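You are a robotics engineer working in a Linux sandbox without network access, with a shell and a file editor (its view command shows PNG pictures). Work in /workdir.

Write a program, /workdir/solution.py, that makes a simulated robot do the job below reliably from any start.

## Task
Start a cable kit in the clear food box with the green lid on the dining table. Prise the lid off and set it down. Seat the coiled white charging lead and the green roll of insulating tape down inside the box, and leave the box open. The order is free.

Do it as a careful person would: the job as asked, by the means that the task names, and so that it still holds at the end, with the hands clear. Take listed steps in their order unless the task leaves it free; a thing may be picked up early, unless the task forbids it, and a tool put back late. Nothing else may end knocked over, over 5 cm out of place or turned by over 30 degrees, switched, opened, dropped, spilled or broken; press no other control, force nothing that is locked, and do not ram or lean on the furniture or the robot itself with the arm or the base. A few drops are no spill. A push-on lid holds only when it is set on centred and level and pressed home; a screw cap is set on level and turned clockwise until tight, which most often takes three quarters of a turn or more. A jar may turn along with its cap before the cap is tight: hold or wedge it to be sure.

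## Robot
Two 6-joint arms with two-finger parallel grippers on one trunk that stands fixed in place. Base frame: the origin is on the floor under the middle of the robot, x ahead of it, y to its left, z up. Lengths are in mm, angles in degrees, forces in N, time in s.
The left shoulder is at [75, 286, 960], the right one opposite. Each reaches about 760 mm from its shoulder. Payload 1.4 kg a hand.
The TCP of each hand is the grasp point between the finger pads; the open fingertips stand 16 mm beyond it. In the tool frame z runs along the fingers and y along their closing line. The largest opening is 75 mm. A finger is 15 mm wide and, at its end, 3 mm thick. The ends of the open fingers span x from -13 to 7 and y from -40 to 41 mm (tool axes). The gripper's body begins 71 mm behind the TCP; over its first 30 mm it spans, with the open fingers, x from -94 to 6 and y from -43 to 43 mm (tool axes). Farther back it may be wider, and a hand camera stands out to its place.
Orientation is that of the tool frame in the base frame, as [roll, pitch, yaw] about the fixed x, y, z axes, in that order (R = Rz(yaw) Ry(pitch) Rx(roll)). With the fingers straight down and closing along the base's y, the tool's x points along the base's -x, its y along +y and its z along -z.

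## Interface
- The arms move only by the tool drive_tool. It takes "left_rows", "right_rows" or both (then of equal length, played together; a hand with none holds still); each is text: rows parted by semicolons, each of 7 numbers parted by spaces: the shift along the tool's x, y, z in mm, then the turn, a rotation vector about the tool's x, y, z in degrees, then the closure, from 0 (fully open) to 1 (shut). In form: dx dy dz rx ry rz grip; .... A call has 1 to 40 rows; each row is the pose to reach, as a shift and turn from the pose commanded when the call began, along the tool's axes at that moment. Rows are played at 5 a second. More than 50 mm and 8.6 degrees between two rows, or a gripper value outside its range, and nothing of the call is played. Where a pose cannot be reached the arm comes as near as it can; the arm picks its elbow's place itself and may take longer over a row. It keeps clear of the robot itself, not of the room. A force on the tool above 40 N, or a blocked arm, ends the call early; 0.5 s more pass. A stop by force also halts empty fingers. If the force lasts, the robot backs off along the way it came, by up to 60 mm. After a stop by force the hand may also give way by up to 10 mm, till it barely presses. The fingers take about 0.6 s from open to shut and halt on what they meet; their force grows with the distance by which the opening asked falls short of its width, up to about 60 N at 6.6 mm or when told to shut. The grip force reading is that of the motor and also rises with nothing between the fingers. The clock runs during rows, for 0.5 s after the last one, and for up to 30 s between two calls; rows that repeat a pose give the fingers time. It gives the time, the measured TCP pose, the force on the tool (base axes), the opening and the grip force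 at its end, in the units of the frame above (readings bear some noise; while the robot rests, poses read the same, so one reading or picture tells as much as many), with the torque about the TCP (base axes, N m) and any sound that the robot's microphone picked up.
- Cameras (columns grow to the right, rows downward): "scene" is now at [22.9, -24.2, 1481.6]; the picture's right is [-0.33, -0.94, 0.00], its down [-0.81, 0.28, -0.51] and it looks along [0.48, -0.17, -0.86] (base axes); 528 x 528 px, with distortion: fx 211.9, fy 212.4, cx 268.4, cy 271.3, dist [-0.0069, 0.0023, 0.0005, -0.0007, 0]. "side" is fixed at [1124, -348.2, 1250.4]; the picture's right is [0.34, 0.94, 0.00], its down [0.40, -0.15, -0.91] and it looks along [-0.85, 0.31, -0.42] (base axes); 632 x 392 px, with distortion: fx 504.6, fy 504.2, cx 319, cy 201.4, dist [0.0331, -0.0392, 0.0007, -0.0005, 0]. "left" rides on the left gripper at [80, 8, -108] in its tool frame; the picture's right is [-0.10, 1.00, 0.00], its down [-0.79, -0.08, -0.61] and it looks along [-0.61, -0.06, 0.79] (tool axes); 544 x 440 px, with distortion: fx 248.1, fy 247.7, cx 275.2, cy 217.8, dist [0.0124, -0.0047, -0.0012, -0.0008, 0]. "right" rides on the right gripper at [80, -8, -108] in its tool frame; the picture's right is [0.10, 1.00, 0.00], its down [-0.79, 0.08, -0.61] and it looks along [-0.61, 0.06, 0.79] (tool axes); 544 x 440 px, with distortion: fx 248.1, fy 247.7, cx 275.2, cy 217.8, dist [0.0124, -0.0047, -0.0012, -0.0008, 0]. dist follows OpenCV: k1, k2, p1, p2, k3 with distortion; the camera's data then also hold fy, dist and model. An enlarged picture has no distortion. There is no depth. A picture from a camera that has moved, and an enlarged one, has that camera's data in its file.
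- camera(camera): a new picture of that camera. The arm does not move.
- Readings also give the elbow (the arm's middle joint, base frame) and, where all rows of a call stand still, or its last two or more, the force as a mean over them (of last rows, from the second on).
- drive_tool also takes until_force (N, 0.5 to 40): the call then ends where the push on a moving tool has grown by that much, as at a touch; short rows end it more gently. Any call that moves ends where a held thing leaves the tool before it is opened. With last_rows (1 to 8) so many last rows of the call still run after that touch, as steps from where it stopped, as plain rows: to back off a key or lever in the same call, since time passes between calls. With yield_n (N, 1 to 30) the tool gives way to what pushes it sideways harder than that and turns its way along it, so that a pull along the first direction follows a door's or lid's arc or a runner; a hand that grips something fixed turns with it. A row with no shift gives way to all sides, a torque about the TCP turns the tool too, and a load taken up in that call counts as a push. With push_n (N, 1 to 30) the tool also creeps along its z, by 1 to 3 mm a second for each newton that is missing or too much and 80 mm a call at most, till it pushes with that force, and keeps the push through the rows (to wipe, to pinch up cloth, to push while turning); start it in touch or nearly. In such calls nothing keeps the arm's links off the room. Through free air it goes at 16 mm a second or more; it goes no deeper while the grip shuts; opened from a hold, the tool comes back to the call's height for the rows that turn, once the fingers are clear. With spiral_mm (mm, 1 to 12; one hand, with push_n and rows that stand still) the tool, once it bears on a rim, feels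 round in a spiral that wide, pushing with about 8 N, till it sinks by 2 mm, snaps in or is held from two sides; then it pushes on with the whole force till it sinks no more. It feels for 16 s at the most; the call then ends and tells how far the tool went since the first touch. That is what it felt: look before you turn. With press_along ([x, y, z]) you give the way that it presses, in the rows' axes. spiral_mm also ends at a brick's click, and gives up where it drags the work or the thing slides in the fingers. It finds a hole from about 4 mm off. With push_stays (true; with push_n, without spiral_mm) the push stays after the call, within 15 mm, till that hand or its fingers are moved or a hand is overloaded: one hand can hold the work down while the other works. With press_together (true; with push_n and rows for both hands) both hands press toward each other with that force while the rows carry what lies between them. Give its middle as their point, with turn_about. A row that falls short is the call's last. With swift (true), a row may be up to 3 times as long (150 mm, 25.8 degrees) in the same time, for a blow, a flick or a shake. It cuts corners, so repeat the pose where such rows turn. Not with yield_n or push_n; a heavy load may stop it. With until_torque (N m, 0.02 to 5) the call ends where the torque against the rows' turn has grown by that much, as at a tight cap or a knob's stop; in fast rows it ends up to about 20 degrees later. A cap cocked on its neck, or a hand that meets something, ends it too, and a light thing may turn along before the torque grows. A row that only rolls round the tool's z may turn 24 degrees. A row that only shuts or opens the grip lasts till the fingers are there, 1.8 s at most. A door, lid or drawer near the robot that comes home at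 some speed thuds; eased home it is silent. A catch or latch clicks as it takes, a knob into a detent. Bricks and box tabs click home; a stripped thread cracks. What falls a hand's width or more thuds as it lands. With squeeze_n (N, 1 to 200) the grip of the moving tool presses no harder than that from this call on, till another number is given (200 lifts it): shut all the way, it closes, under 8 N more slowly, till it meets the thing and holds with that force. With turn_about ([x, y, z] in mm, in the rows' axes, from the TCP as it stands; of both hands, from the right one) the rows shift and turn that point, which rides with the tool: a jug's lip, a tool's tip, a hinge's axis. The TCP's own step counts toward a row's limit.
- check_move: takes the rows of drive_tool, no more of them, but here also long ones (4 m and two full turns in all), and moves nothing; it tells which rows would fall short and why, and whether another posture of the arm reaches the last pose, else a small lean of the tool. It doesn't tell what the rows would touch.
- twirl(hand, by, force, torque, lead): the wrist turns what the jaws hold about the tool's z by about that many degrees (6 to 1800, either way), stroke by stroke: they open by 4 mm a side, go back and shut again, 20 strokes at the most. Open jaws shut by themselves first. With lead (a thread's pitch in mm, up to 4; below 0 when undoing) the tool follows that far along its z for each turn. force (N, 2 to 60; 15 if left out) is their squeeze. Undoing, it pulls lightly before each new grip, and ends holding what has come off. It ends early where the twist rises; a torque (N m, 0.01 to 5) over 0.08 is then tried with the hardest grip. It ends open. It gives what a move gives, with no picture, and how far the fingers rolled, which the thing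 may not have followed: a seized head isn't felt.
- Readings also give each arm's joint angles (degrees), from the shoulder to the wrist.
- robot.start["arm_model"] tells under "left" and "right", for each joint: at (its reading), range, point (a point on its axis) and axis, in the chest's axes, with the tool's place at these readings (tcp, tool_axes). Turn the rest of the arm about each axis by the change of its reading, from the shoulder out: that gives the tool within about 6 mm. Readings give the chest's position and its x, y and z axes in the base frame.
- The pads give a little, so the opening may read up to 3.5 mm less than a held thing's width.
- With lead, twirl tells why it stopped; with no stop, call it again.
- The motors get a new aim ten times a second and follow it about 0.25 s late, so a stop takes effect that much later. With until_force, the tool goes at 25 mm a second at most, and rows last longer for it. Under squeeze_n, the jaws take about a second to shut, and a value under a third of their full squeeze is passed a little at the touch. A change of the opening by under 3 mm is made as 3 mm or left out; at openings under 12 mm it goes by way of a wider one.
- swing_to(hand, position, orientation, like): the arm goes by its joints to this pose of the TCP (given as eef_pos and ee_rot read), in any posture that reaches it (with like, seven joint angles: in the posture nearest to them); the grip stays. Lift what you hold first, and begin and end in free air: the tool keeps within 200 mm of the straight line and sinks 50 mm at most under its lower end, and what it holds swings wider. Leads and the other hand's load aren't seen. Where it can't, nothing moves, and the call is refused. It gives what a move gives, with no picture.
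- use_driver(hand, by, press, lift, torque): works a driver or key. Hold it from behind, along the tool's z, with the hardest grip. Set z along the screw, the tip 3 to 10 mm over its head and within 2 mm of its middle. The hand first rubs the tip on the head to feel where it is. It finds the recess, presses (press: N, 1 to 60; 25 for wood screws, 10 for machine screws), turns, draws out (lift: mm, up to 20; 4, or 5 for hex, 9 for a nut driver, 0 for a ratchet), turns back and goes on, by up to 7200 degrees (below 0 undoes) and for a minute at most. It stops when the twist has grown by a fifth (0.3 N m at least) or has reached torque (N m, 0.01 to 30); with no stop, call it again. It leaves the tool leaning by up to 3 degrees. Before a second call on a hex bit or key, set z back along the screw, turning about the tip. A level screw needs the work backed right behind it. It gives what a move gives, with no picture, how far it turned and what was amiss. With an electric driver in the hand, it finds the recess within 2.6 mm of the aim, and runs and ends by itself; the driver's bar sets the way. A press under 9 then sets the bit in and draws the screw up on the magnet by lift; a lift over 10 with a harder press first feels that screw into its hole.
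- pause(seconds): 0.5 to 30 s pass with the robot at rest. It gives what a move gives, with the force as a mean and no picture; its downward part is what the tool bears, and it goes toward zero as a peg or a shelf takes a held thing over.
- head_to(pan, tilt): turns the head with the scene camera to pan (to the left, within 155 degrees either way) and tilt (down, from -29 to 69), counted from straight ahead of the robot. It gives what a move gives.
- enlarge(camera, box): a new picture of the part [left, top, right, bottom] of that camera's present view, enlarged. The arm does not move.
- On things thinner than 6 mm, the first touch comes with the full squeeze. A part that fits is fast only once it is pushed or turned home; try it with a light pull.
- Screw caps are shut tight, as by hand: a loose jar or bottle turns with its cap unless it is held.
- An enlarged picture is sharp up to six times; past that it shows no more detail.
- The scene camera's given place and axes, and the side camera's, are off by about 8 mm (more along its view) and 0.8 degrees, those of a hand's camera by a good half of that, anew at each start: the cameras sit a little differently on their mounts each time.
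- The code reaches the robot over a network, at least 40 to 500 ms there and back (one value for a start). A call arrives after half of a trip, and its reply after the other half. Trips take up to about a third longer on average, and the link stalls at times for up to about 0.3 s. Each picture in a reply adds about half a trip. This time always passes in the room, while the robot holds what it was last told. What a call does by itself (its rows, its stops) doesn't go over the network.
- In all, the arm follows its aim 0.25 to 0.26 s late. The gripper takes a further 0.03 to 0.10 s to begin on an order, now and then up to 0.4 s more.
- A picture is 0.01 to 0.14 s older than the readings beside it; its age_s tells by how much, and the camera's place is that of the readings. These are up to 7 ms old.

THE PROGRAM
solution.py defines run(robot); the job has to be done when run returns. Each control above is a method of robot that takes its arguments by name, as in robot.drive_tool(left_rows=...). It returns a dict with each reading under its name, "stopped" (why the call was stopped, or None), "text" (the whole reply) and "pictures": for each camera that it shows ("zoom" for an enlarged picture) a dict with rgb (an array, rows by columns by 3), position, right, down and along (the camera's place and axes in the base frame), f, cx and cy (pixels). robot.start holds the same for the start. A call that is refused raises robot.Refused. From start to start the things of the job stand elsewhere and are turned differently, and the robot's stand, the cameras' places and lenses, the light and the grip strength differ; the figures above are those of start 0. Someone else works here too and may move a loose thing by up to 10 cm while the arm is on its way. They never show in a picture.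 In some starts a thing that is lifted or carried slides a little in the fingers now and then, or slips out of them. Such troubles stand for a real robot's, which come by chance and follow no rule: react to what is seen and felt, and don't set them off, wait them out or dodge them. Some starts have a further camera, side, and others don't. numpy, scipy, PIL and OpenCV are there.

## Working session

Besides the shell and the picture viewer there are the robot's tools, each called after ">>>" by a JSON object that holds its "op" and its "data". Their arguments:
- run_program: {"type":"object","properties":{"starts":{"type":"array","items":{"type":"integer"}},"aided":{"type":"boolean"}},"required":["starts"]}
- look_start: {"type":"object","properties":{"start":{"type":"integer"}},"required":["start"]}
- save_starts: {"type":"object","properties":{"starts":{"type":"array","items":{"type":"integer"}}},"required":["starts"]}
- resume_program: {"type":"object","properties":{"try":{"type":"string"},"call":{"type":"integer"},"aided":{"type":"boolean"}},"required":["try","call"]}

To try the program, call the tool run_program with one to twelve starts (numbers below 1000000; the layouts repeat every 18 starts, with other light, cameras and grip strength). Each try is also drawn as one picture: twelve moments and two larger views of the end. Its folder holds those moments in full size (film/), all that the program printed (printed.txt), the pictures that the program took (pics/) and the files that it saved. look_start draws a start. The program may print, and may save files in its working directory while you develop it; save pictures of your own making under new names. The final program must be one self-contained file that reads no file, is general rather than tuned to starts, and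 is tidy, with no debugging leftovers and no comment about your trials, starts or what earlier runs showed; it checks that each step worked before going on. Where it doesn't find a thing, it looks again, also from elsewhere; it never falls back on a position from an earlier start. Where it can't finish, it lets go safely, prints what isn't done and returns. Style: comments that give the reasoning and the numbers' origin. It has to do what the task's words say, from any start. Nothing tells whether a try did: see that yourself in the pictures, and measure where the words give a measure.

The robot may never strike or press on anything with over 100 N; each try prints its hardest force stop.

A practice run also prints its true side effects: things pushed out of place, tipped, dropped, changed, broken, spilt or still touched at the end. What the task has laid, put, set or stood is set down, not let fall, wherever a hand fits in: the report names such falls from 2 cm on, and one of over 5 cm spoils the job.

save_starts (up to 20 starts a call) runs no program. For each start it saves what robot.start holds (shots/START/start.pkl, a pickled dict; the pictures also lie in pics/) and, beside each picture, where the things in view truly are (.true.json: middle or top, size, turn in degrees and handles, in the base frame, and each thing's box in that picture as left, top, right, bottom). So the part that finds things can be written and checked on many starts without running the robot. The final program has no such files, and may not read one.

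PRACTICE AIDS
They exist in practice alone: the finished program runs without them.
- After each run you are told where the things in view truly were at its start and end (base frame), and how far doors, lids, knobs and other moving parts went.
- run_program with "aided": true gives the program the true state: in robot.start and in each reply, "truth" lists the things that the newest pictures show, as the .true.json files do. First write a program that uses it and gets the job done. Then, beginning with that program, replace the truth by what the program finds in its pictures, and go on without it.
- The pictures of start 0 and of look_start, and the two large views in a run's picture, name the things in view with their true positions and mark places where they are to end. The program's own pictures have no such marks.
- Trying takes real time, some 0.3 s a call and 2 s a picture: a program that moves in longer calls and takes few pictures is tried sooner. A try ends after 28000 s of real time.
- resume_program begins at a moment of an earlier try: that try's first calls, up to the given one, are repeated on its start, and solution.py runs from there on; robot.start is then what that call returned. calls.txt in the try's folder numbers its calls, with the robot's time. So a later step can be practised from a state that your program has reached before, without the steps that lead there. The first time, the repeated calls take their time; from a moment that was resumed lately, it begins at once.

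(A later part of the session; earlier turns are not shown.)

View /workdir/runs/076_start108/film.png

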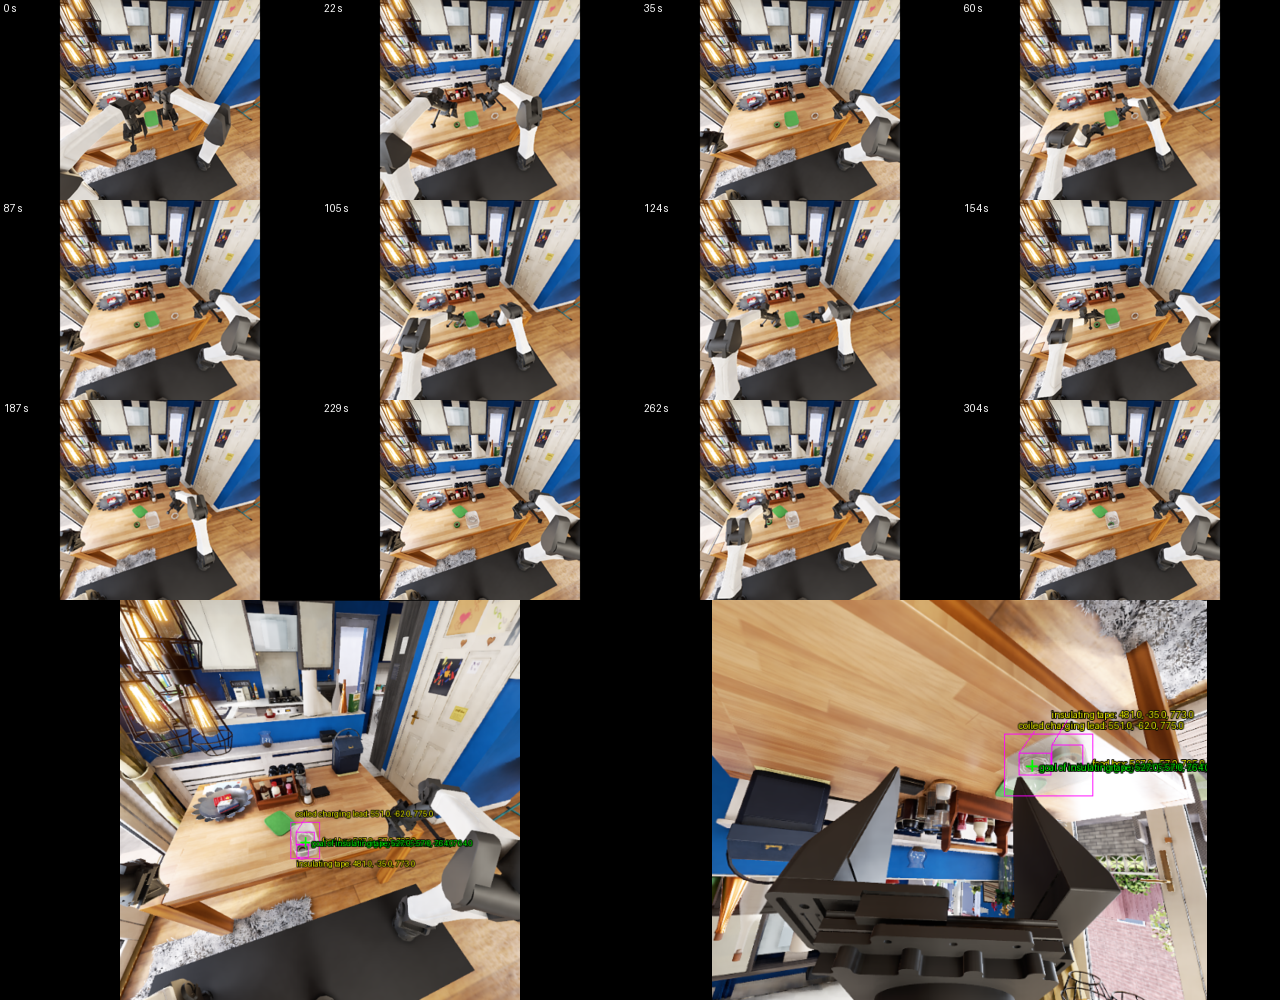

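View /workdir/runs/076_start109/film.png

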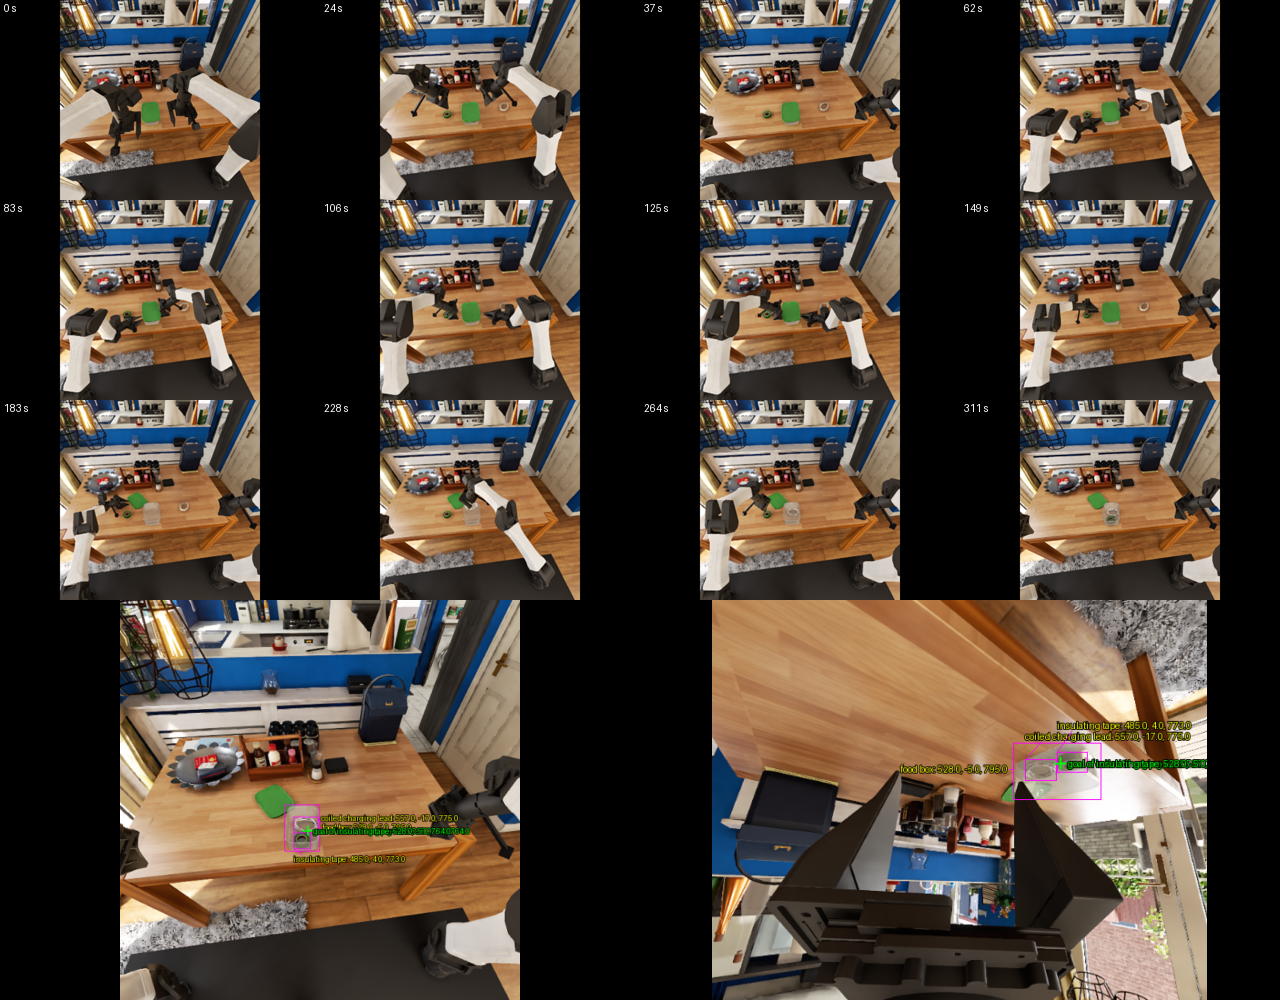

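View /workdir/runs/076_start113/film.png

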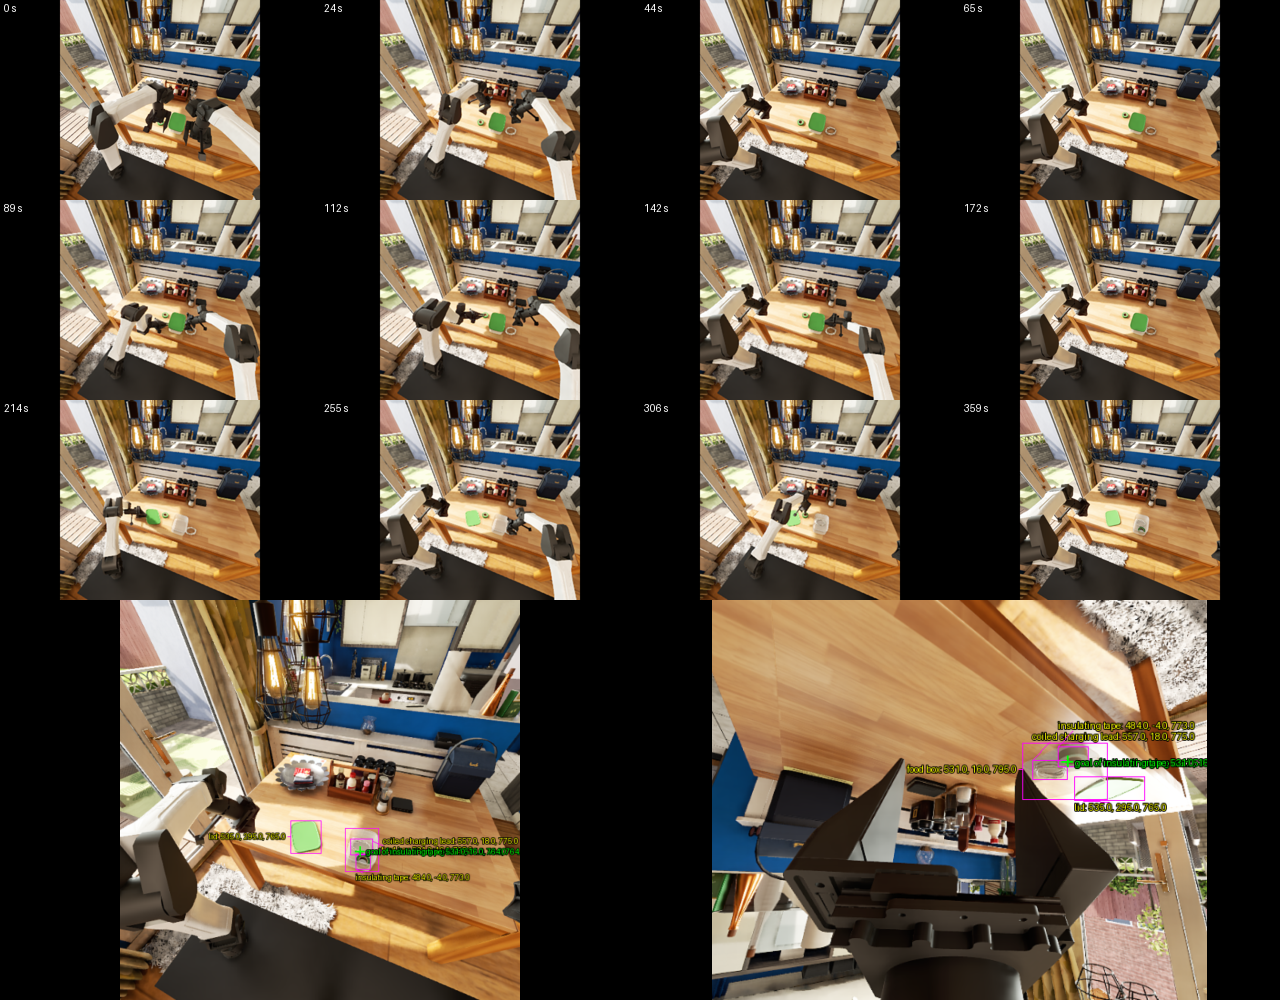

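```bash
cd /workdir/runs/076_start113; ls; ls pics | head -100; cut -c1-170 calls.txt | sed -n 45,135p
```

```text
calls.txt
film
film.png
pics
printed.txt
solution.py
000_left.json
000_left.png
000_right.json
000_right.png
000_scene.json
000_scene.png
000_side.json
000_side.png
002_zoom.json
002_zoom.png
003_zoom.json
003_zoom.png
005_zoom.json
005_zoom.png
006_zoom.json
006_zoom.png
010_scene.json
010_scene.png
011_zoom.json
011_zoom.png
013_left.json
013_left.png
014_right.json
014_right.png
017_left.json
017_left.png
018_right.json
018_right.png
021_left.json
021_left.png
022_right.json
022_right.png
024_left.json
024_left.png
025_right.json
025_right.png
028_left.json
028_left.png
029_right.json
029_right.png
032_left.json
032_left.png
033_right.json
033_right.png
037_scene.json
037_scene.png
038_zoom.json
038_zoom.png
039_zoom.json
039_zoom.png
040_zoom.json
040_zoom.png
045_left.json
045_left.png
048_left.json
048_left.png
052_scene.json
052_scene.png
053_zoom.json
053_zoom.png
054_zoom.json
054_zoom.png
055_zoom.json
055_zoom.png
058_left.json
058_left.png
063_left.json
063_left.png
068_left.json
068_left.png
092_scene.json
092_scene.png
093_zoom.json
093_zoom.png
094_zoom.json
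094_zoom.png
095_zoom.json
095_zoom.png
098_right.json
098_right.png
102_right.json
102_right.png
107_right.json
107_right.png
114_right.json
114_right.png
115_scene.json
115_scene.png
130_scene.json
130_scene.png
131_zoom.json
131_zoom.png
132_zoom.json
132_zoom.png
133_zoom.json
133_zoom.png
135_left.json
135_left.png
140_left.json
140_left.png
45 66.0 s enlarge
46 67.4 s enlarge
47 72.7 s drive_tool
48 73.1 s camera
49 75.7 s drive_tool
50 77.1 s drive_tool
51 78.5 s drive_tool
52 78.8 s camera
53 81.0 s drive_tool
54 82.4 s drive_tool
55 83.9 s drive_tool
56 84.2 s camera
57 86.1 s drive_tool
58 87.6 s drive_tool
59 89.0 s drive_tool
60 90.5 s drive_tool
61 91.9 s drive_tool
62 93.4 s drive_tool
63 94.8 s drive_tool
64 96.3 s drive_tool
65 97.9 s drive_tool
66 99.4 s drive_tool
67 100.8 s drive_tool
68 102.2 s drive_tool
69 103.7 s drive_tool
70 106.4 s drive_tool
71 108.2 s drive_tool
72 110.3 s drive_tool
73 112.5 s drive_tool
74 117.6 s drive_tool
75 118.0 s camera
76 118.5 s enlarge
77 119.1 s enlarge
78 120.5 s enlarge
79 125.6 s drive_tool
80 125.9 s camera
81 128.4 s drive_tool
82 129.9 s drive_tool
83 131.4 s drive_tool
84 131.7 s camera
85 133.9 s drive_tool
86 135.4 s drive_tool
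87 136.9 s drive_tool
88 137.2 s camera
89 139.5 s drive_tool
90 140.9 s drive_tool
91 142.3 s drive_tool
92 144.0 s drive_tool
93 147.3 s drive_tool
94 147.7 s camera
95 148.4 s camera
96 149.9 s drive_tool
97 151.1 s drive_tool
98 154.4 s drive_tool
99 155.9 s drive_tool
100 157.3 s drive_tool
101 158.8 s drive_tool
102 160.2 s drive_tool
103 161.9 s drive_tool
104 164.0 s drive_tool
105 165.5 s drive_tool
106 167.8 s drive_tool
107 171.9 s drive_tool
108 172.3 s camera
109 172.8 s enlarge
110 173.5 s enlarge
111 174.8 s enlarge
112 179.6 s drive_tool
113 179.9 s camera
114 182.3 s drive_tool
115 183.8 s drive_tool
116 185.2 s drive_tool
117 185.5 s camera
118 187.9 s drive_tool
119 189.4 s drive_tool
120 191.0 s drive_tool
121 191.3 s camera
122 193.6 s drive_tool
123 195.1 s drive_tool
124 196.6 s drive_tool
125 198.3 s drive_tool
126 201.3 s drive_tool
127 201.7 s camera
128 202.3 s camera
129 207.4 s drive_tool
130 209.7 s drive_tool
131 210.0 s camera
132 212.5 s drive_tool
133 214.2 s drive_tool
134 215.6 s drive_tool
135 217.3 s drive_tool
```

```bash
cd /workdir/src; cat x20.py; cat b.sh; ls ../dev; cat ../dev/s6.py
```

```text
# full job with tracing
def traced(name,fmt=None):
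    f=globals()[name]
    def g(*a,**k):
        t=time.process_time(); s=Dbg.n
        show=lambda x: x.side if isinstance(x,Arm) else x.name if isinstance(x,Kind) else '('+' '.join(map(show,x))+')' if isinstance(x,tuple) else str(x.round()) if isinstance(x,np.ndarray) and x.ndim==1 else f'{x:.0f}' if isinstance(x,(float,int,np.floating,np.integer)) else ''
        print(f'>> [{s}]',name,*map(show,a)); r=f(*a,**k); print(f'<< [{Dbg.n}]',name,show(r),tr()); return r
    globals()[name]=g
for n in ('prise','take_lid_off','pack','slide'): traced(n)
_survey=Scene.survey
def survey(self):
    Dbg.scene=self; _survey(self); Dbg.scenes[Dbg.n]=dict(poses={k.name:p for k,p in self.poses.items()},covered=self.covered,sealed=self.sealed,nearest=self.nearest)
    print(f'[{Dbg.n}] SEEN',' '.join(f'{k.name} {p[0].round().astype(int)} {wrapped(yaw_of(p),180):.0f}' for k,p in self.poses.items()))
Scene.survey=survey; Dbg.scenes={}
_fe=fit_edges
def fit_edges(view,kind,guess,spread,reach=10):
    p,s=_fe(view,kind,guess,spread,reach); Dbg.fits.append((view.n,kind.name,guess,p,s))
    if s<0.55: print(f'   fit {view.n} {kind.name} {s:.2f}',p[0]-guess[0])
    return p,s
Dbg.fits=[]
_run=run; _Body=Body; _cm=calibrate_mounts; _cal=calibrate; _Scene=Scene
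RESUME=None
def run(robot):
    global Body,calibrate_mounts,calibrate,Scene
    body=begin(robot,RESUME); Dbg.verbose=None
    Body=lambda r: body
    if RESUME:
        scenes=pickle.load(open(f'/workdir/runs/{RESUME[0]}/scenes.pkl','rb'))[0]; Dbg.scenes={k:v for k,v in scenes.items() if k<=RESUME[1]}; st=scenes[min(k for k in scenes if k>=RESUME[1])]
        calibrate=lambda b:st['poses']['lid']
        def Scene(b,l):
            s=_Scene(b,l); s.poses={k:st['poses'][k.name] for k in (LID_KIND,BOX,COIL,TAPE)}; s.covered,s.sealed,s.nearest=st['covered'],st['sealed'],st['nearest']; return s
    try: _run(robot)
    finally: finish(); pickle.dump((Dbg.scenes,Dbg.fits),open('scenes.pkl','wb'))
#!/bin/bash
# b.sh [experiment]: with an argument, adds the debug layer and that experiment
cd /workdir/src; if [ -z "$1" ]; then cat [1-8]*.py > ../solution.py; else cat [1-8]*.py 90_debug.py $1 > ../solution.py; fi; python3 -m py_compile ../solution.py
50_prise_old.txt
an1.py
an2.py
an3.py
build.sh
c1.py
c2.py
c3.py
c4.py
cal.py
e1.py
e10.py
e2.py
e3.py
e4.py
e5.py
e6.py
e7.py
e8.py
e9.py
fing.py
fitscale.py
fitshape.py
g1.py
g2.py
g3.py
h1.py
kin.py
kin2.py
l1.py
l2.py
l3.py
l4.py
l5.py
l6.py
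lay.py
leads.pkl
lib.py
off.py
p1.py
p2.py
q1.py
q2.py
q3.py
q4.py
q5.py
q6.py
r1.py
r10.py
r11.py
r12.py
r13.py
r14.py
r15.py
r2.py
r3.py
r4.py
r5.py
r6.py
r7.py
r8.py
r9.py
reach.py
rect.py
s1.py
s2.py
s3.py
s4.py
s5.py
s6.py
sheet.py
stiff.py
tips.py
vis.py
vw.py
w1.py
exec(open('/workdir/dev/r11.py').read().split("if __name__")[0])
r=sys.argv[1]; a,b=int(sys.argv[2]),int(sys.argv[3]); ims=[]
for v in views(r):
    if a<=v.n<=b:
        t=v.truth
        print(v.n,v.tag,v.arm,v.d['hand'][0] if v.arm else '',v.d['gap'],*[f"{k[:4]} {t[k]['centre']} y{t[k]['yaw']} t{t[k]['tilt']}" for k in ('food box','lid')] if t else '')
        ims.append(label(v.rgb.copy(),v.n))
show('t',ims,4,480)
```

```bash
cd /workdir/runs/076_start113/pics; ls *.png | tr '\n' ' '; python3 - <<'E'
import cv2,numpy as np
names="053_zoom 068_left 093_zoom 102_right 107_right 114_right 115_scene 131_zoom 140_left".split()
import glob
names+= [n[:-4] for n in sorted(glob.glob('*.png')) if 141<=int(n[:3])<=156][:3]
ims=[]
for n in names:
    im=cv2.imread(n+'.png'); im=cv2.resize(im,(480,400)); cv2.putText(im,n,(5,20),0,0.7,(0,0,255),2); ims.append(im)
while len(ims)%4: ims.append(ims[0]*0)
cv2.imwrite('/tmp/t.png',np.vstack([np.hstack(ims[i:i+4]) for i in range(0,len(ims),4)]))
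E
```

```text
000_left.png 000_right.png 000_scene.png 000_side.png 002_zoom.png 003_zoom.png 005_zoom.png 006_zoom.png 010_scene.png 011_zoom.png 013_left.png 014_right.png 017_left.png 018_right.png 021_left.png 022_right.png 024_left.png 025_right.png 028_left.png 029_right.png 032_left.png 033_right.png 037_scene.png 038_zoom.png 039_zoom.png 040_zoom.png 045_left.png 048_left.png 052_scene.png 053_zoom.png 054_zoom.png 055_zoom.png 058_left.png 063_left.png 068_left.png 092_scene.png 093_zoom.png 094_zoom.png 095_zoom.png 098_right.png 102_right.png 107_right.png 114_right.png 115_scene.png 130_scene.png 131_zoom.png 132_zoom.png 133_zoom.png 135_left.png 140_left.png 144_left.png 151_left.png 152_scene.png 155_left.png 167_scene.png 168_zoom.png 169_zoom.png 170_zoom.png 171_zoom.png 175_right.png 179_right.png 181_right.png 188_right.png 191_right.png 192_zoom.png 208_scene.png 209_zoom.png 210_zoom.png 211_zoom.png 212_zoom.png 216_left.png 220_left.png 223_left.png 230_left.png 234_left.png 235_zoom.png 250_scene.png 251_zoom.png 252_zoom.png 253_zoom.png 254_zoom.png 
```

View /tmp/t.png

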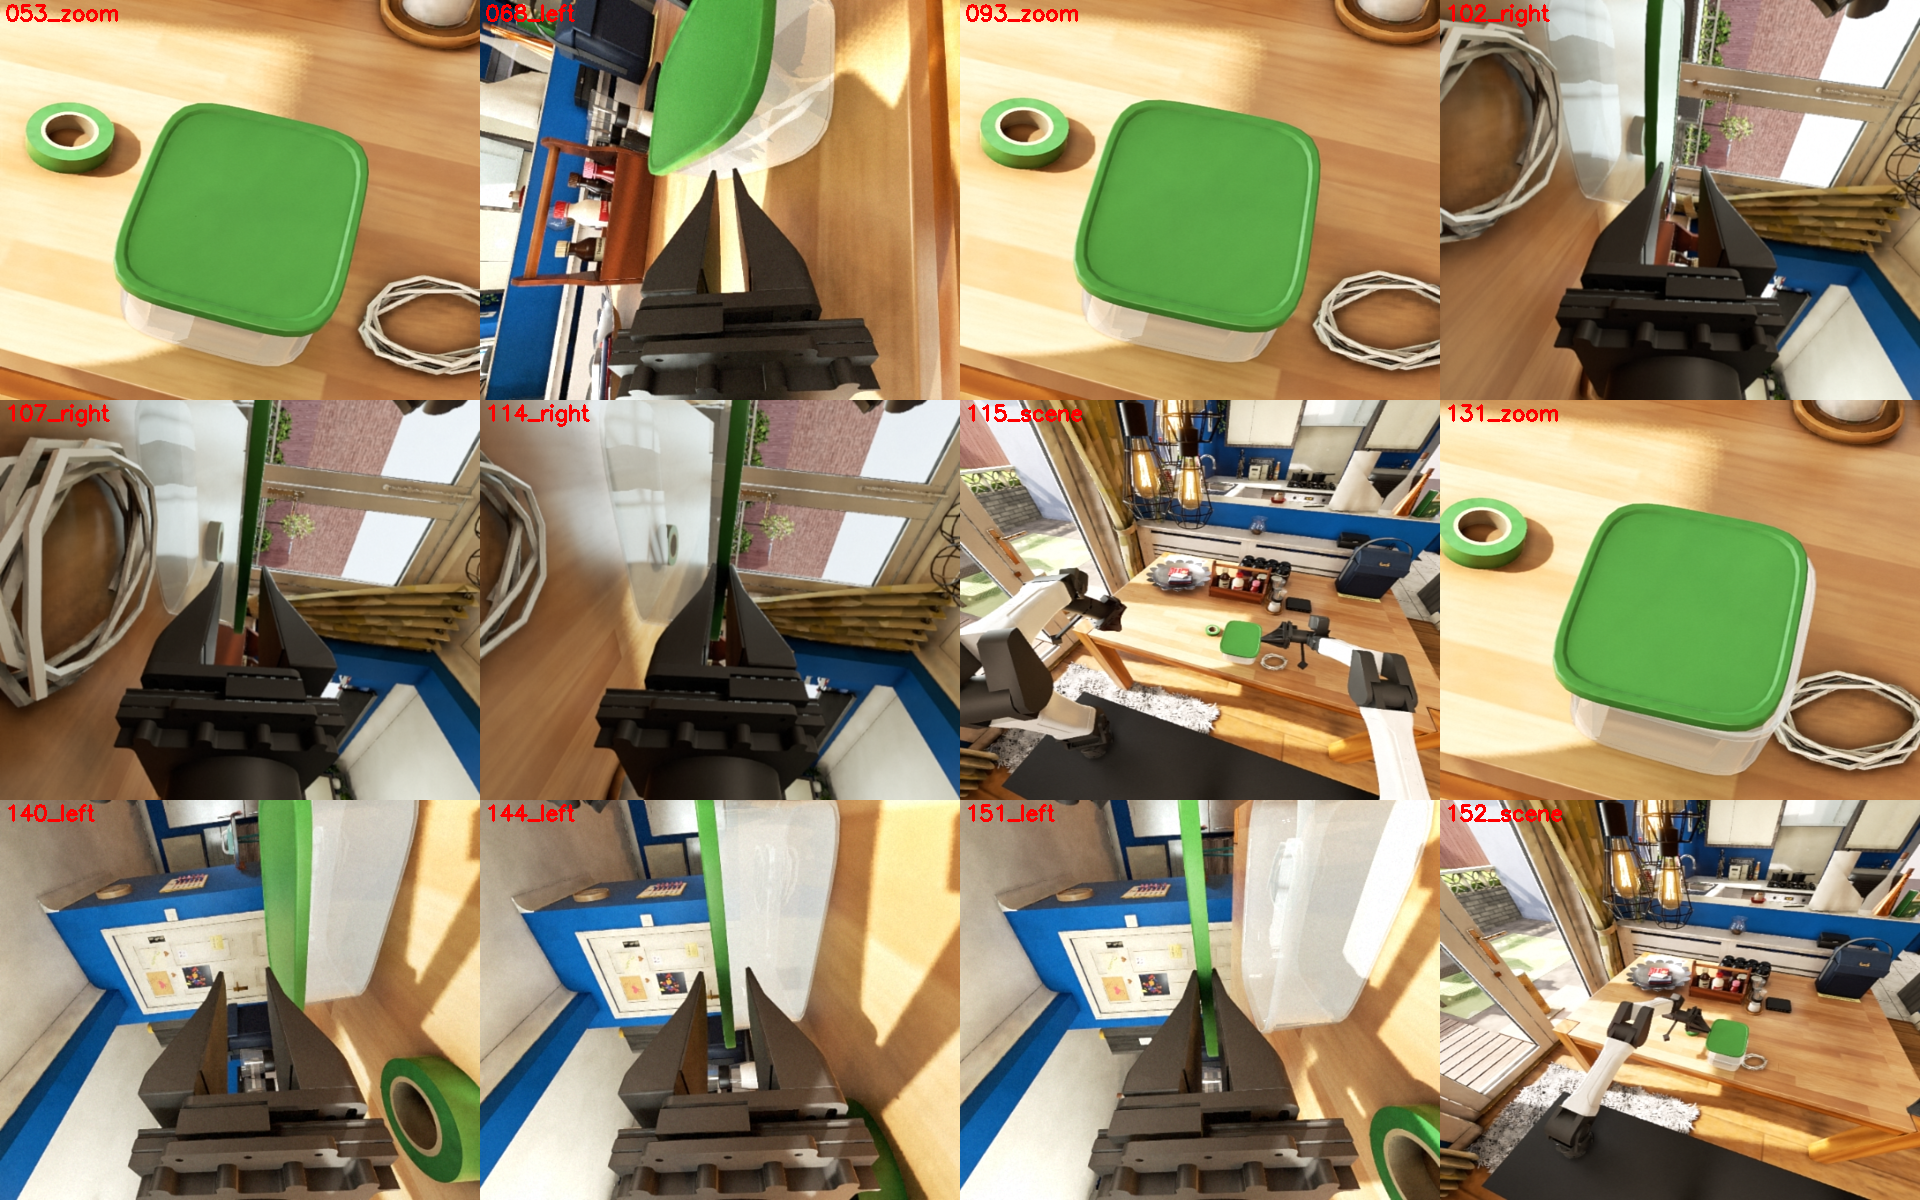

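>>> {"op": "run_program", "data": {"starts": [114,115,116,117,118,119,120,121,122,123,124,125]}}

```text
start 114: the program ran to its end; ended at 240 s after 171 calls; force stops 0; side effects: none; picture: runs/077_start114/film.png
truly, at the start (base frame, mm): food box middle [530.0, 50.0, 795.0], turned 0.0 degrees; coiled charging lead middle [534.0, -101.0, 771.0], turned 180.0 degrees; insulating tape middle [482.0, 187.0, 769.0], turned -99.0 degrees; lid middle [530.0, 50.0, 828.0], turned 0.0 degrees
truly, at the end (base frame, mm): food box middle [532.0, 44.0, 795.0], turned -1.0 degrees; coiled charging lead middle [559.0, 50.0, 775.0], turned 169.0 degrees; food box top [532.0, 44.0, 764.0], turned -1.0 degrees; insulating tape middle [485.0, 29.0, 773.0], turned -90.0 degrees; lid middle [654.0, 229.0, 765.0], turned 27.0 degrees
truly, parts that move: salt mill top turns from 0 (shut) to 360 (open) degrees: 0 at the start, 0 to 0 on the way, 0 at the end; pepper mill top turns from 0 (shut) to 360 (open) degrees: 0 at the start, 0 to 0 on the way, 0 at the end; wallet flap turns from 0 (shut) to 175 (open) degrees: -0 at the start, -0 to -0 on the way, -0 at the end
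The lid is off, and the lead and the tape lie in the open box.

start 115: the program ran to its end; ended at 236 s after 176 calls; force stops 0; side effects: none; picture: runs/077_start115/film.png
truly, at the start (base frame, mm): food box middle [480.0, 50.0, 795.0], turned 0.0 degrees; coiled charging lead middle [540.0, -131.0, 771.0], turned 87.0 degrees; insulating tape middle [501.0, 291.0, 769.0], turned 7.0 degrees; lid middle [480.0, 50.0, 828.0], turned 0.0 degrees
truly, at the end (base frame, mm): food box middle [484.0, 42.0, 795.0], turned 0.0 degrees; coiled charging lead middle [508.0, 36.0, 775.0], turned 156.0 degrees; food box top [484.0, 42.0, 764.0], turned 0.0 degrees; insulating tape middle [438.0, 64.0, 773.0], turned 0.0 degrees
truly, parts that move: salt mill top turns from 0 (shut) to 360 (open) degrees: 0 at the start, 0 to 0 on the way, 0 at the end; pepper mill top turns from 0 (shut) to 360 (open) degrees: 0 at the start, 0 to 0 on the way, 0 at the end; wallet flap turns from 0 (shut) to 175 (open) degrees: -0 at the start, -0 to -0 on the way, -0 at the end
The lid is off, and the lead and the tape lie in the open box.

start 116: the program ran to its end; ended at 338 s after 188 calls; force stops 0; side effects: none; picture: runs/077_start116/film.png
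truly, at the start (base frame, mm): food box middle [480.0, -50.0, 795.0], turned 0.0 degrees; coiled charging lead middle [591.0, -207.0, 771.0], turned -133.0 degrees; food box top [480.0, -50.0, 764.0], turned 0.0 degrees; insulating tape middle [492.0, 139.0, 769.0], turned -121.0 degrees; lid middle [480.0, -50.0, 828.0], turned 0.0 degrees
truly, at the end (base frame, mm): food box middle [478.0, -53.0, 795.0], turned 0.0 degrees; coiled charging lead middle [503.0, -61.0, 775.0], turned -25.0 degrees; food box top [478.0, -53.0, 764.0], turned 0.0 degrees; insulating tape middle [434.0, -32.0, 773.0], turned -128.0 degrees
truly, parts that move: salt mill top turns from 0 (shut) to 360 (open) degrees: 0 at the start, 0 to 0 on the way, 0 at the end; pepper mill top turns from 0 (shut) to 360 (open) degrees: 0 at the start, 0 to 0 on the way, 0 at the end; wallet flap turns from 0 (shut) to 175 (open) degrees: -0 at the start, -0 to -0 on the way, -0 at the end
Trouble: the tape is not where it was seen.
The lid is off, and the lead and the tape lie in the open box.

start 117: the program ran to its end; ended at 279 s after 168 calls; force stops 0; side effects: none; picture: runs/077_start117/film.png
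truly, at the start (base frame, mm): food box middle [480.0, 50.0, 795.0], turned 0.0 degrees; coiled charging lead middle [614.0, -157.0, 771.0], turned -96.0 degrees; insulating tape middle [418.0, 346.0, 769.0], turned -42.0 degrees; lid middle [480.0, 50.0, 828.0], turned 0.0 degrees
truly, at the end (base frame, mm): food box middle [488.0, 40.0, 795.0], turned -1.0 degrees; coiled charging lead middle [511.0, 34.0, 775.0], turned -42.0 degrees; food box top [488.0, 40.0, 764.0], turned -1.0 degrees; insulating tape middle [442.0, 63.0, 773.0], turned -45.0 degrees; lid middle [552.0, 243.0, 765.0], turned 30.0 degrees
truly, parts that move: salt mill top turns from 0 (shut) to 360 (open) degrees: 0 at the start, 0 to 0 on the way, 0 at the end; pepper mill top turns from 0 (shut) to 360 (open) degrees: 0 at the start, 0 to 0 on the way, 0 at the end; wallet flap turns from 0 (shut) to 175 (open) degrees: -0 at the start, -0 to -0 on the way, -0 at the end
The lid is off, and the lead and the tape lie in the open box.

start 118: the program ran to its end; ended at 272 s after 192 calls; force stops 0; side effects: none; picture: runs/077_start118/film.png
truly, at the start (base frame, mm): food box middle [530.0, 0.0, 795.0], turned 0.0 degrees; coiled charging lead middle [479.0, -248.0, 771.0], turned -130.0 degrees; insulating tape middle [454.0, 127.0, 769.0], turned -132.0 degrees; lid middle [530.0, 0.0, 828.0], turned 0.0 degrees
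truly, at the end (base frame, mm): food box middle [533.0, 4.0, 795.0], turned 6.0 degrees; coiled charging lead middle [548.0, 15.0, 775.0], turned 9.0 degrees; food box top [533.0, 4.0, 764.0], turned 6.0 degrees; insulating tape middle [488.0, -20.0, 773.0], turned -123.0 degrees; lid middle [626.0, -167.0, 765.0], turned -30.0 degrees
truly, parts that move: salt mill top turns from 0 (shut) to 360 (open) degrees: 0 at the start, 0 to 0 on the way, 0 at the end; pepper mill top turns from 0 (shut) to 360 (open) degrees: 0 at the start, 0 to 0 on the way, 0 at the end; wallet flap turns from 0 (shut) to 175 (open) degrees: -0 at the start, -0 to -0 on the way, -0 at the end
Trouble: the tape is not where it was seen.
The lid is off, and the lead and the tape lie in the open box.

start 119: the program ran to its end; ended at 273 s after 193 calls; force stops 0; side effects: none; picture: runs/077_start119/film.png
truly, at the start (base frame, mm): food box middle [480.0, 0.0, 795.0], turned 0.0 degrees; coiled charging lead middle [449.0, -195.0, 771.0], turned 92.0 degrees; insulating tape middle [385.0, 220.0, 769.0], turned 174.0 degrees; lid middle [480.0, 0.0, 828.0], turned 0.0 degrees
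truly, at the end (base frame, mm): food box middle [479.0, 2.0, 795.0], turned 4.0 degrees; coiled charging lead middle [504.0, -1.0, 775.0], turned 148.0 degrees; food box top [479.0, 2.0, 764.0], turned 4.0 degrees; insulating tape middle [434.0, 19.0, 773.0], turned 168.0 degrees; lid middle [530.0, 177.0, 765.0], turned 9.0 degrees
truly, parts that move: salt mill top turns from 0 (shut) to 360 (open) degrees: 0 at the start, 0 to 0 on the way, 0 at the end; pepper mill top turns from 0 (shut) to 360 (open) degrees: 0 at the start, 0 to 0 on the way, 0 at the end; wallet flap turns from 0 (shut) to 175 (open) degrees: -0 at the start, -0 to -0 on the way, -0 at the end
The lid is off, and the lead and the tape lie in the open box.

start 120: the program ran to its end; ended at 352 s after 207 calls; force stops 0; side effects: none; picture: runs/077_start120/film.png
truly, at the start (base frame, mm): food box middle [530.0, -50.0, 795.0], turned 0.0 degrees; coiled charging lead middle [445.0, -232.0, 771.0], turned -52.0 degrees; food box top [530.0, -50.0, 764.0], turned 0.0 degrees; insulating tape middle [622.0, 106.0, 769.0], turned 129.0 degrees; lid middle [530.0, -50.0, 828.0], turned 0.0 degrees
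truly, at the end (base frame, mm): food box middle [529.0, -47.0, 795.0], turned -6.0 degrees; coiled charging lead middle [556.0, -53.0, 775.0], turned -45.0 degrees; food box top [529.0, -47.0, 764.0], turned -6.0 degrees; insulating tape middle [489.0, -22.0, 773.0], turned 120.0 degrees; lid middle [657.0, -235.0, 765.0], turned -32.0 degrees
truly, parts that move: salt mill top turns from 0 (shut) to 360 (open) degrees: 0 at the start, 0 to 0 on the way, 0 at the end; pepper mill top turns from 0 (shut) to 360 (open) degrees: 0 at the start, 0 to 0 on the way, 0 at the end; wallet flap turns from 0 (shut) to 175 (open) degrees: -0 at the start, -0 to -0 on the way, -0 at the end
Trouble: the lead is not where it was seen.
The lid is off, and the lead and the tape lie in the open box.

start 121: the program ran to its end; ended at 244 s after 179 calls; force stops 0; side effects: none; picture: runs/077_start121/film.png
truly, at the start (base frame, mm): food box middle [530.0, -50.0, 795.0], turned 0.0 degrees; coiled charging lead middle [606.0, -179.0, 771.0], turned -2.0 degrees; food box top [530.0, -50.0, 764.0], turned 0.0 degrees; insulating tape middle [565.0, 171.0, 769.0], turned -175.0 degrees; lid middle [530.0, -50.0, 828.0], turned 0.0 degrees
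truly, at the end (base frame, mm): food box middle [532.0, -58.0, 795.0], turned 3.0 degrees; coiled charging lead middle [559.0, -56.0, 775.0], turned 3.0 degrees; food box top [532.0, -58.0, 764.0], turned 3.0 degrees; insulating tape middle [485.0, -38.0, 773.0], turned -164.0 degrees
truly, parts that move: salt mill top turns from 0 (shut) to 360 (open) degrees: 0 at the start, 0 to 0 on the way, 0 at the end; pepper mill top turns from 0 (shut) to 360 (open) degrees: 0 at the start, 0 to 0 on the way, 0 at the end; wallet flap turns from 0 (shut) to 175 (open) degrees: -0 at the start, -0 to -0 on the way, -0 at the end
The lid is off, and the lead and the tape lie in the open box.

start 122: the program ran to its end; ended at 252 s after 193 calls; force stops 0; side effects: none; picture: runs/077_start122/film.png
truly, at the start (base frame, mm): food box middle [480.0, 50.0, 795.0], turned 0.0 degrees; coiled charging lead middle [545.0, -106.0, 771.0], turned 52.0 degrees; insulating tape middle [392.0, 200.0, 769.0], turned 81.0 degrees; lid middle [480.0, 50.0, 828.0], turned 0.0 degrees
truly, at the end (base frame, mm): food box middle [479.0, 42.0, 795.0], turned -4.0 degrees; coiled charging lead middle [505.0, 32.0, 775.0], turned 162.0 degrees; food box top [479.0, 42.0, 764.0], turned -4.0 degrees; insulating tape middle [435.0, 70.0, 773.0], turned 82.0 degrees; lid middle [564.0, 227.0, 765.0], turned 29.0 degrees
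truly, parts that move: salt mill top turns from 0 (shut) to 360 (open) degrees: 0 at the start, 0 to 0 on the way, 0 at the end; pepper mill top turns from 0 (shut) to 360 (open) degrees: 0 at the start, 0 to 0 on the way, 0 at the end; wallet flap turns from 0 (shut) to 175 (open) degrees: -0 at the start, -0 to -0 on the way, -0 at the end
Trouble: a finger came down on the lead.
The lid is off, and the lead and the tape lie in the open box.

start 123: the program ran to its end; ended at 238 s after 178 calls; force stops 0; side effects: none; picture: runs/077_start123/film.png
truly, at the start (base frame, mm): food box middle [580.0, -50.0, 795.0], turned 0.0 degrees; coiled charging lead middle [670.0, -256.0, 771.0], turned -110.0 degrees; insulating tape middle [631.0, 92.0, 769.0], turned 150.0 degrees; lid middle [580.0, -50.0, 828.0], turned 0.0 degrees
truly, at the end (base frame, mm): food box middle [573.0, -50.0, 795.0], turned 2.0 degrees; coiled charging lead middle [603.0, -45.0, 775.0], turned -82.0 degrees; food box top [573.0, -50.0, 764.0], turned 2.0 degrees; insulating tape middle [526.0, -69.0, 773.0], turned 163.0 degrees
truly, parts that move: salt mill top turns from 0 (shut) to 360 (open) degrees: 0 at the start, 0 to 0 on the way, 0 at the end; pepper mill top turns from 0 (shut) to 360 (open) degrees: 0 at the start, 0 to 0 on the way, 0 at the end; wallet flap turns from 0 (shut) to 175 (open) degrees: -0 at the start, -0 to -0 on the way, -0 at the end
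The lid is off, and the lead and the tape lie in the open box.

start 124: the program ran to its end; ended at 378 s after 224 calls; force stops 0; side effects: none; picture: runs/077_start124/film.png
truly, at the start (base frame, mm): food box middle [580.0, -50.0, 795.0], turned 0.0 degrees; coiled charging lead middle [591.0, -361.0, 771.0], turned 162.0 degrees; food box top [580.0, -50.0, 764.0], turned 0.0 degrees; insulating tape middle [669.0, 122.0, 769.0], turned 103.0 degrees; lid middle [580.0, -50.0, 828.0], turned 0.0 degrees
truly, at the end (base frame, mm): food box middle [580.0, -64.0, 795.0], turned 3.0 degrees; coiled charging lead middle [608.0, -66.0, 775.0], turned 107.0 degrees; food box top [580.0, -64.0, 764.0], turned 3.0 degrees; insulating tape middle [539.0, -42.0, 773.0], turned 116.0 degrees; lid middle [590.0, 216.0, 765.0], turned 30.0 degrees
truly, parts that move: salt mill top turns from 0 (shut) to 360 (open) degrees: 0 at the start, 0 to 0 on the way, 0 at the end; pepper mill top turns from 0 (shut) to 360 (open) degrees: 0 at the start, 0 to 0 on the way, 0 at the end; wallet flap turns from 0 (shut) to 175 (open) degrees: -0 at the start, -0 to -0 on the way, -0 at the end
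Trouble: the lead is not where it was seen.
The lid is off, and the lead and the tape lie in the open box.

start 125: the program ran to its end; ended at 243 s after 180 calls; force stops 0; side effects: none; picture: runs/077_start125/film.png
truly, at the start (base frame, mm): food box middle [530.0, 0.0, 795.0], turned 0.0 degrees; coiled charging lead middle [699.0, -151.0, 771.0], turned 129.0 degrees; insulating tape middle [523.0, 185.0, 769.0], turned -114.0 degrees; lid middle [530.0, 0.0, 828.0], turned 0.0 degrees
truly, at the end (base frame, mm): food box middle [531.0, 2.0, 795.0], turned 4.0 degrees; coiled charging lead middle [555.0, 2.0, 775.0], turned 177.0 degrees; food box top [531.0, 2.0, 764.0], turned 4.0 degrees; insulating tape middle [484.0, 22.0, 773.0], turned -94.0 degrees; lid middle [525.0, -178.0, 765.0], turned -9.0 degrees
truly, parts that move: salt mill top turns from 0 (shut) to 360 (open) degrees: 0 at the start, 0 to 0 on the way, 0 at the end; pepper mill top turns from 0 (shut) to 360 (open) degrees: 0 at the start, 0 to 0 on the way, 0 at the end; wallet flap turns from 0 (shut) to 175 (open) degrees: -0 at the start, -0 to -0 on the way, -0 at the end
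Trouble: the tape is not where it was seen.
The lid is off, and the lead and the tape lie in the open box.
```

```bash
cd /workdir; cat > dev/ends.py <<'E'
import cv2,numpy as np,glob,sys
runs=sorted(sum([glob.glob(f'/workdir/runs/{p}_start*') for p in sys.argv[1:]],[]))
ims=[]
for r in runs:
    ps=sorted(glob.glob(r+'/pics/*.png'),key=lambda p:int(p.split('/')[-1].split('_')[0]))
    k=max(i for i,p in enumerate(ps) if p.endswith('_scene.png'))
    for p in ps[k+1:k+2]+ps[-1:]:
        im=cv2.resize(cv2.imread(p),(320,320),interpolation=cv2.INTER_AREA); cv2.putText(im,r.split('start')[1],(5,24),0,0.8,(255,0,0),2); ims.append(im)
while len(ims)%6: ims.append(ims[0]*0)
cv2.imwrite('/tmp/t.png',np.vstack([np.hstack(ims[i:i+6]) for i in range(0,len(ims),6)]))
E
python3 dev/ends.py 076 077
```

```text
(no output)
```

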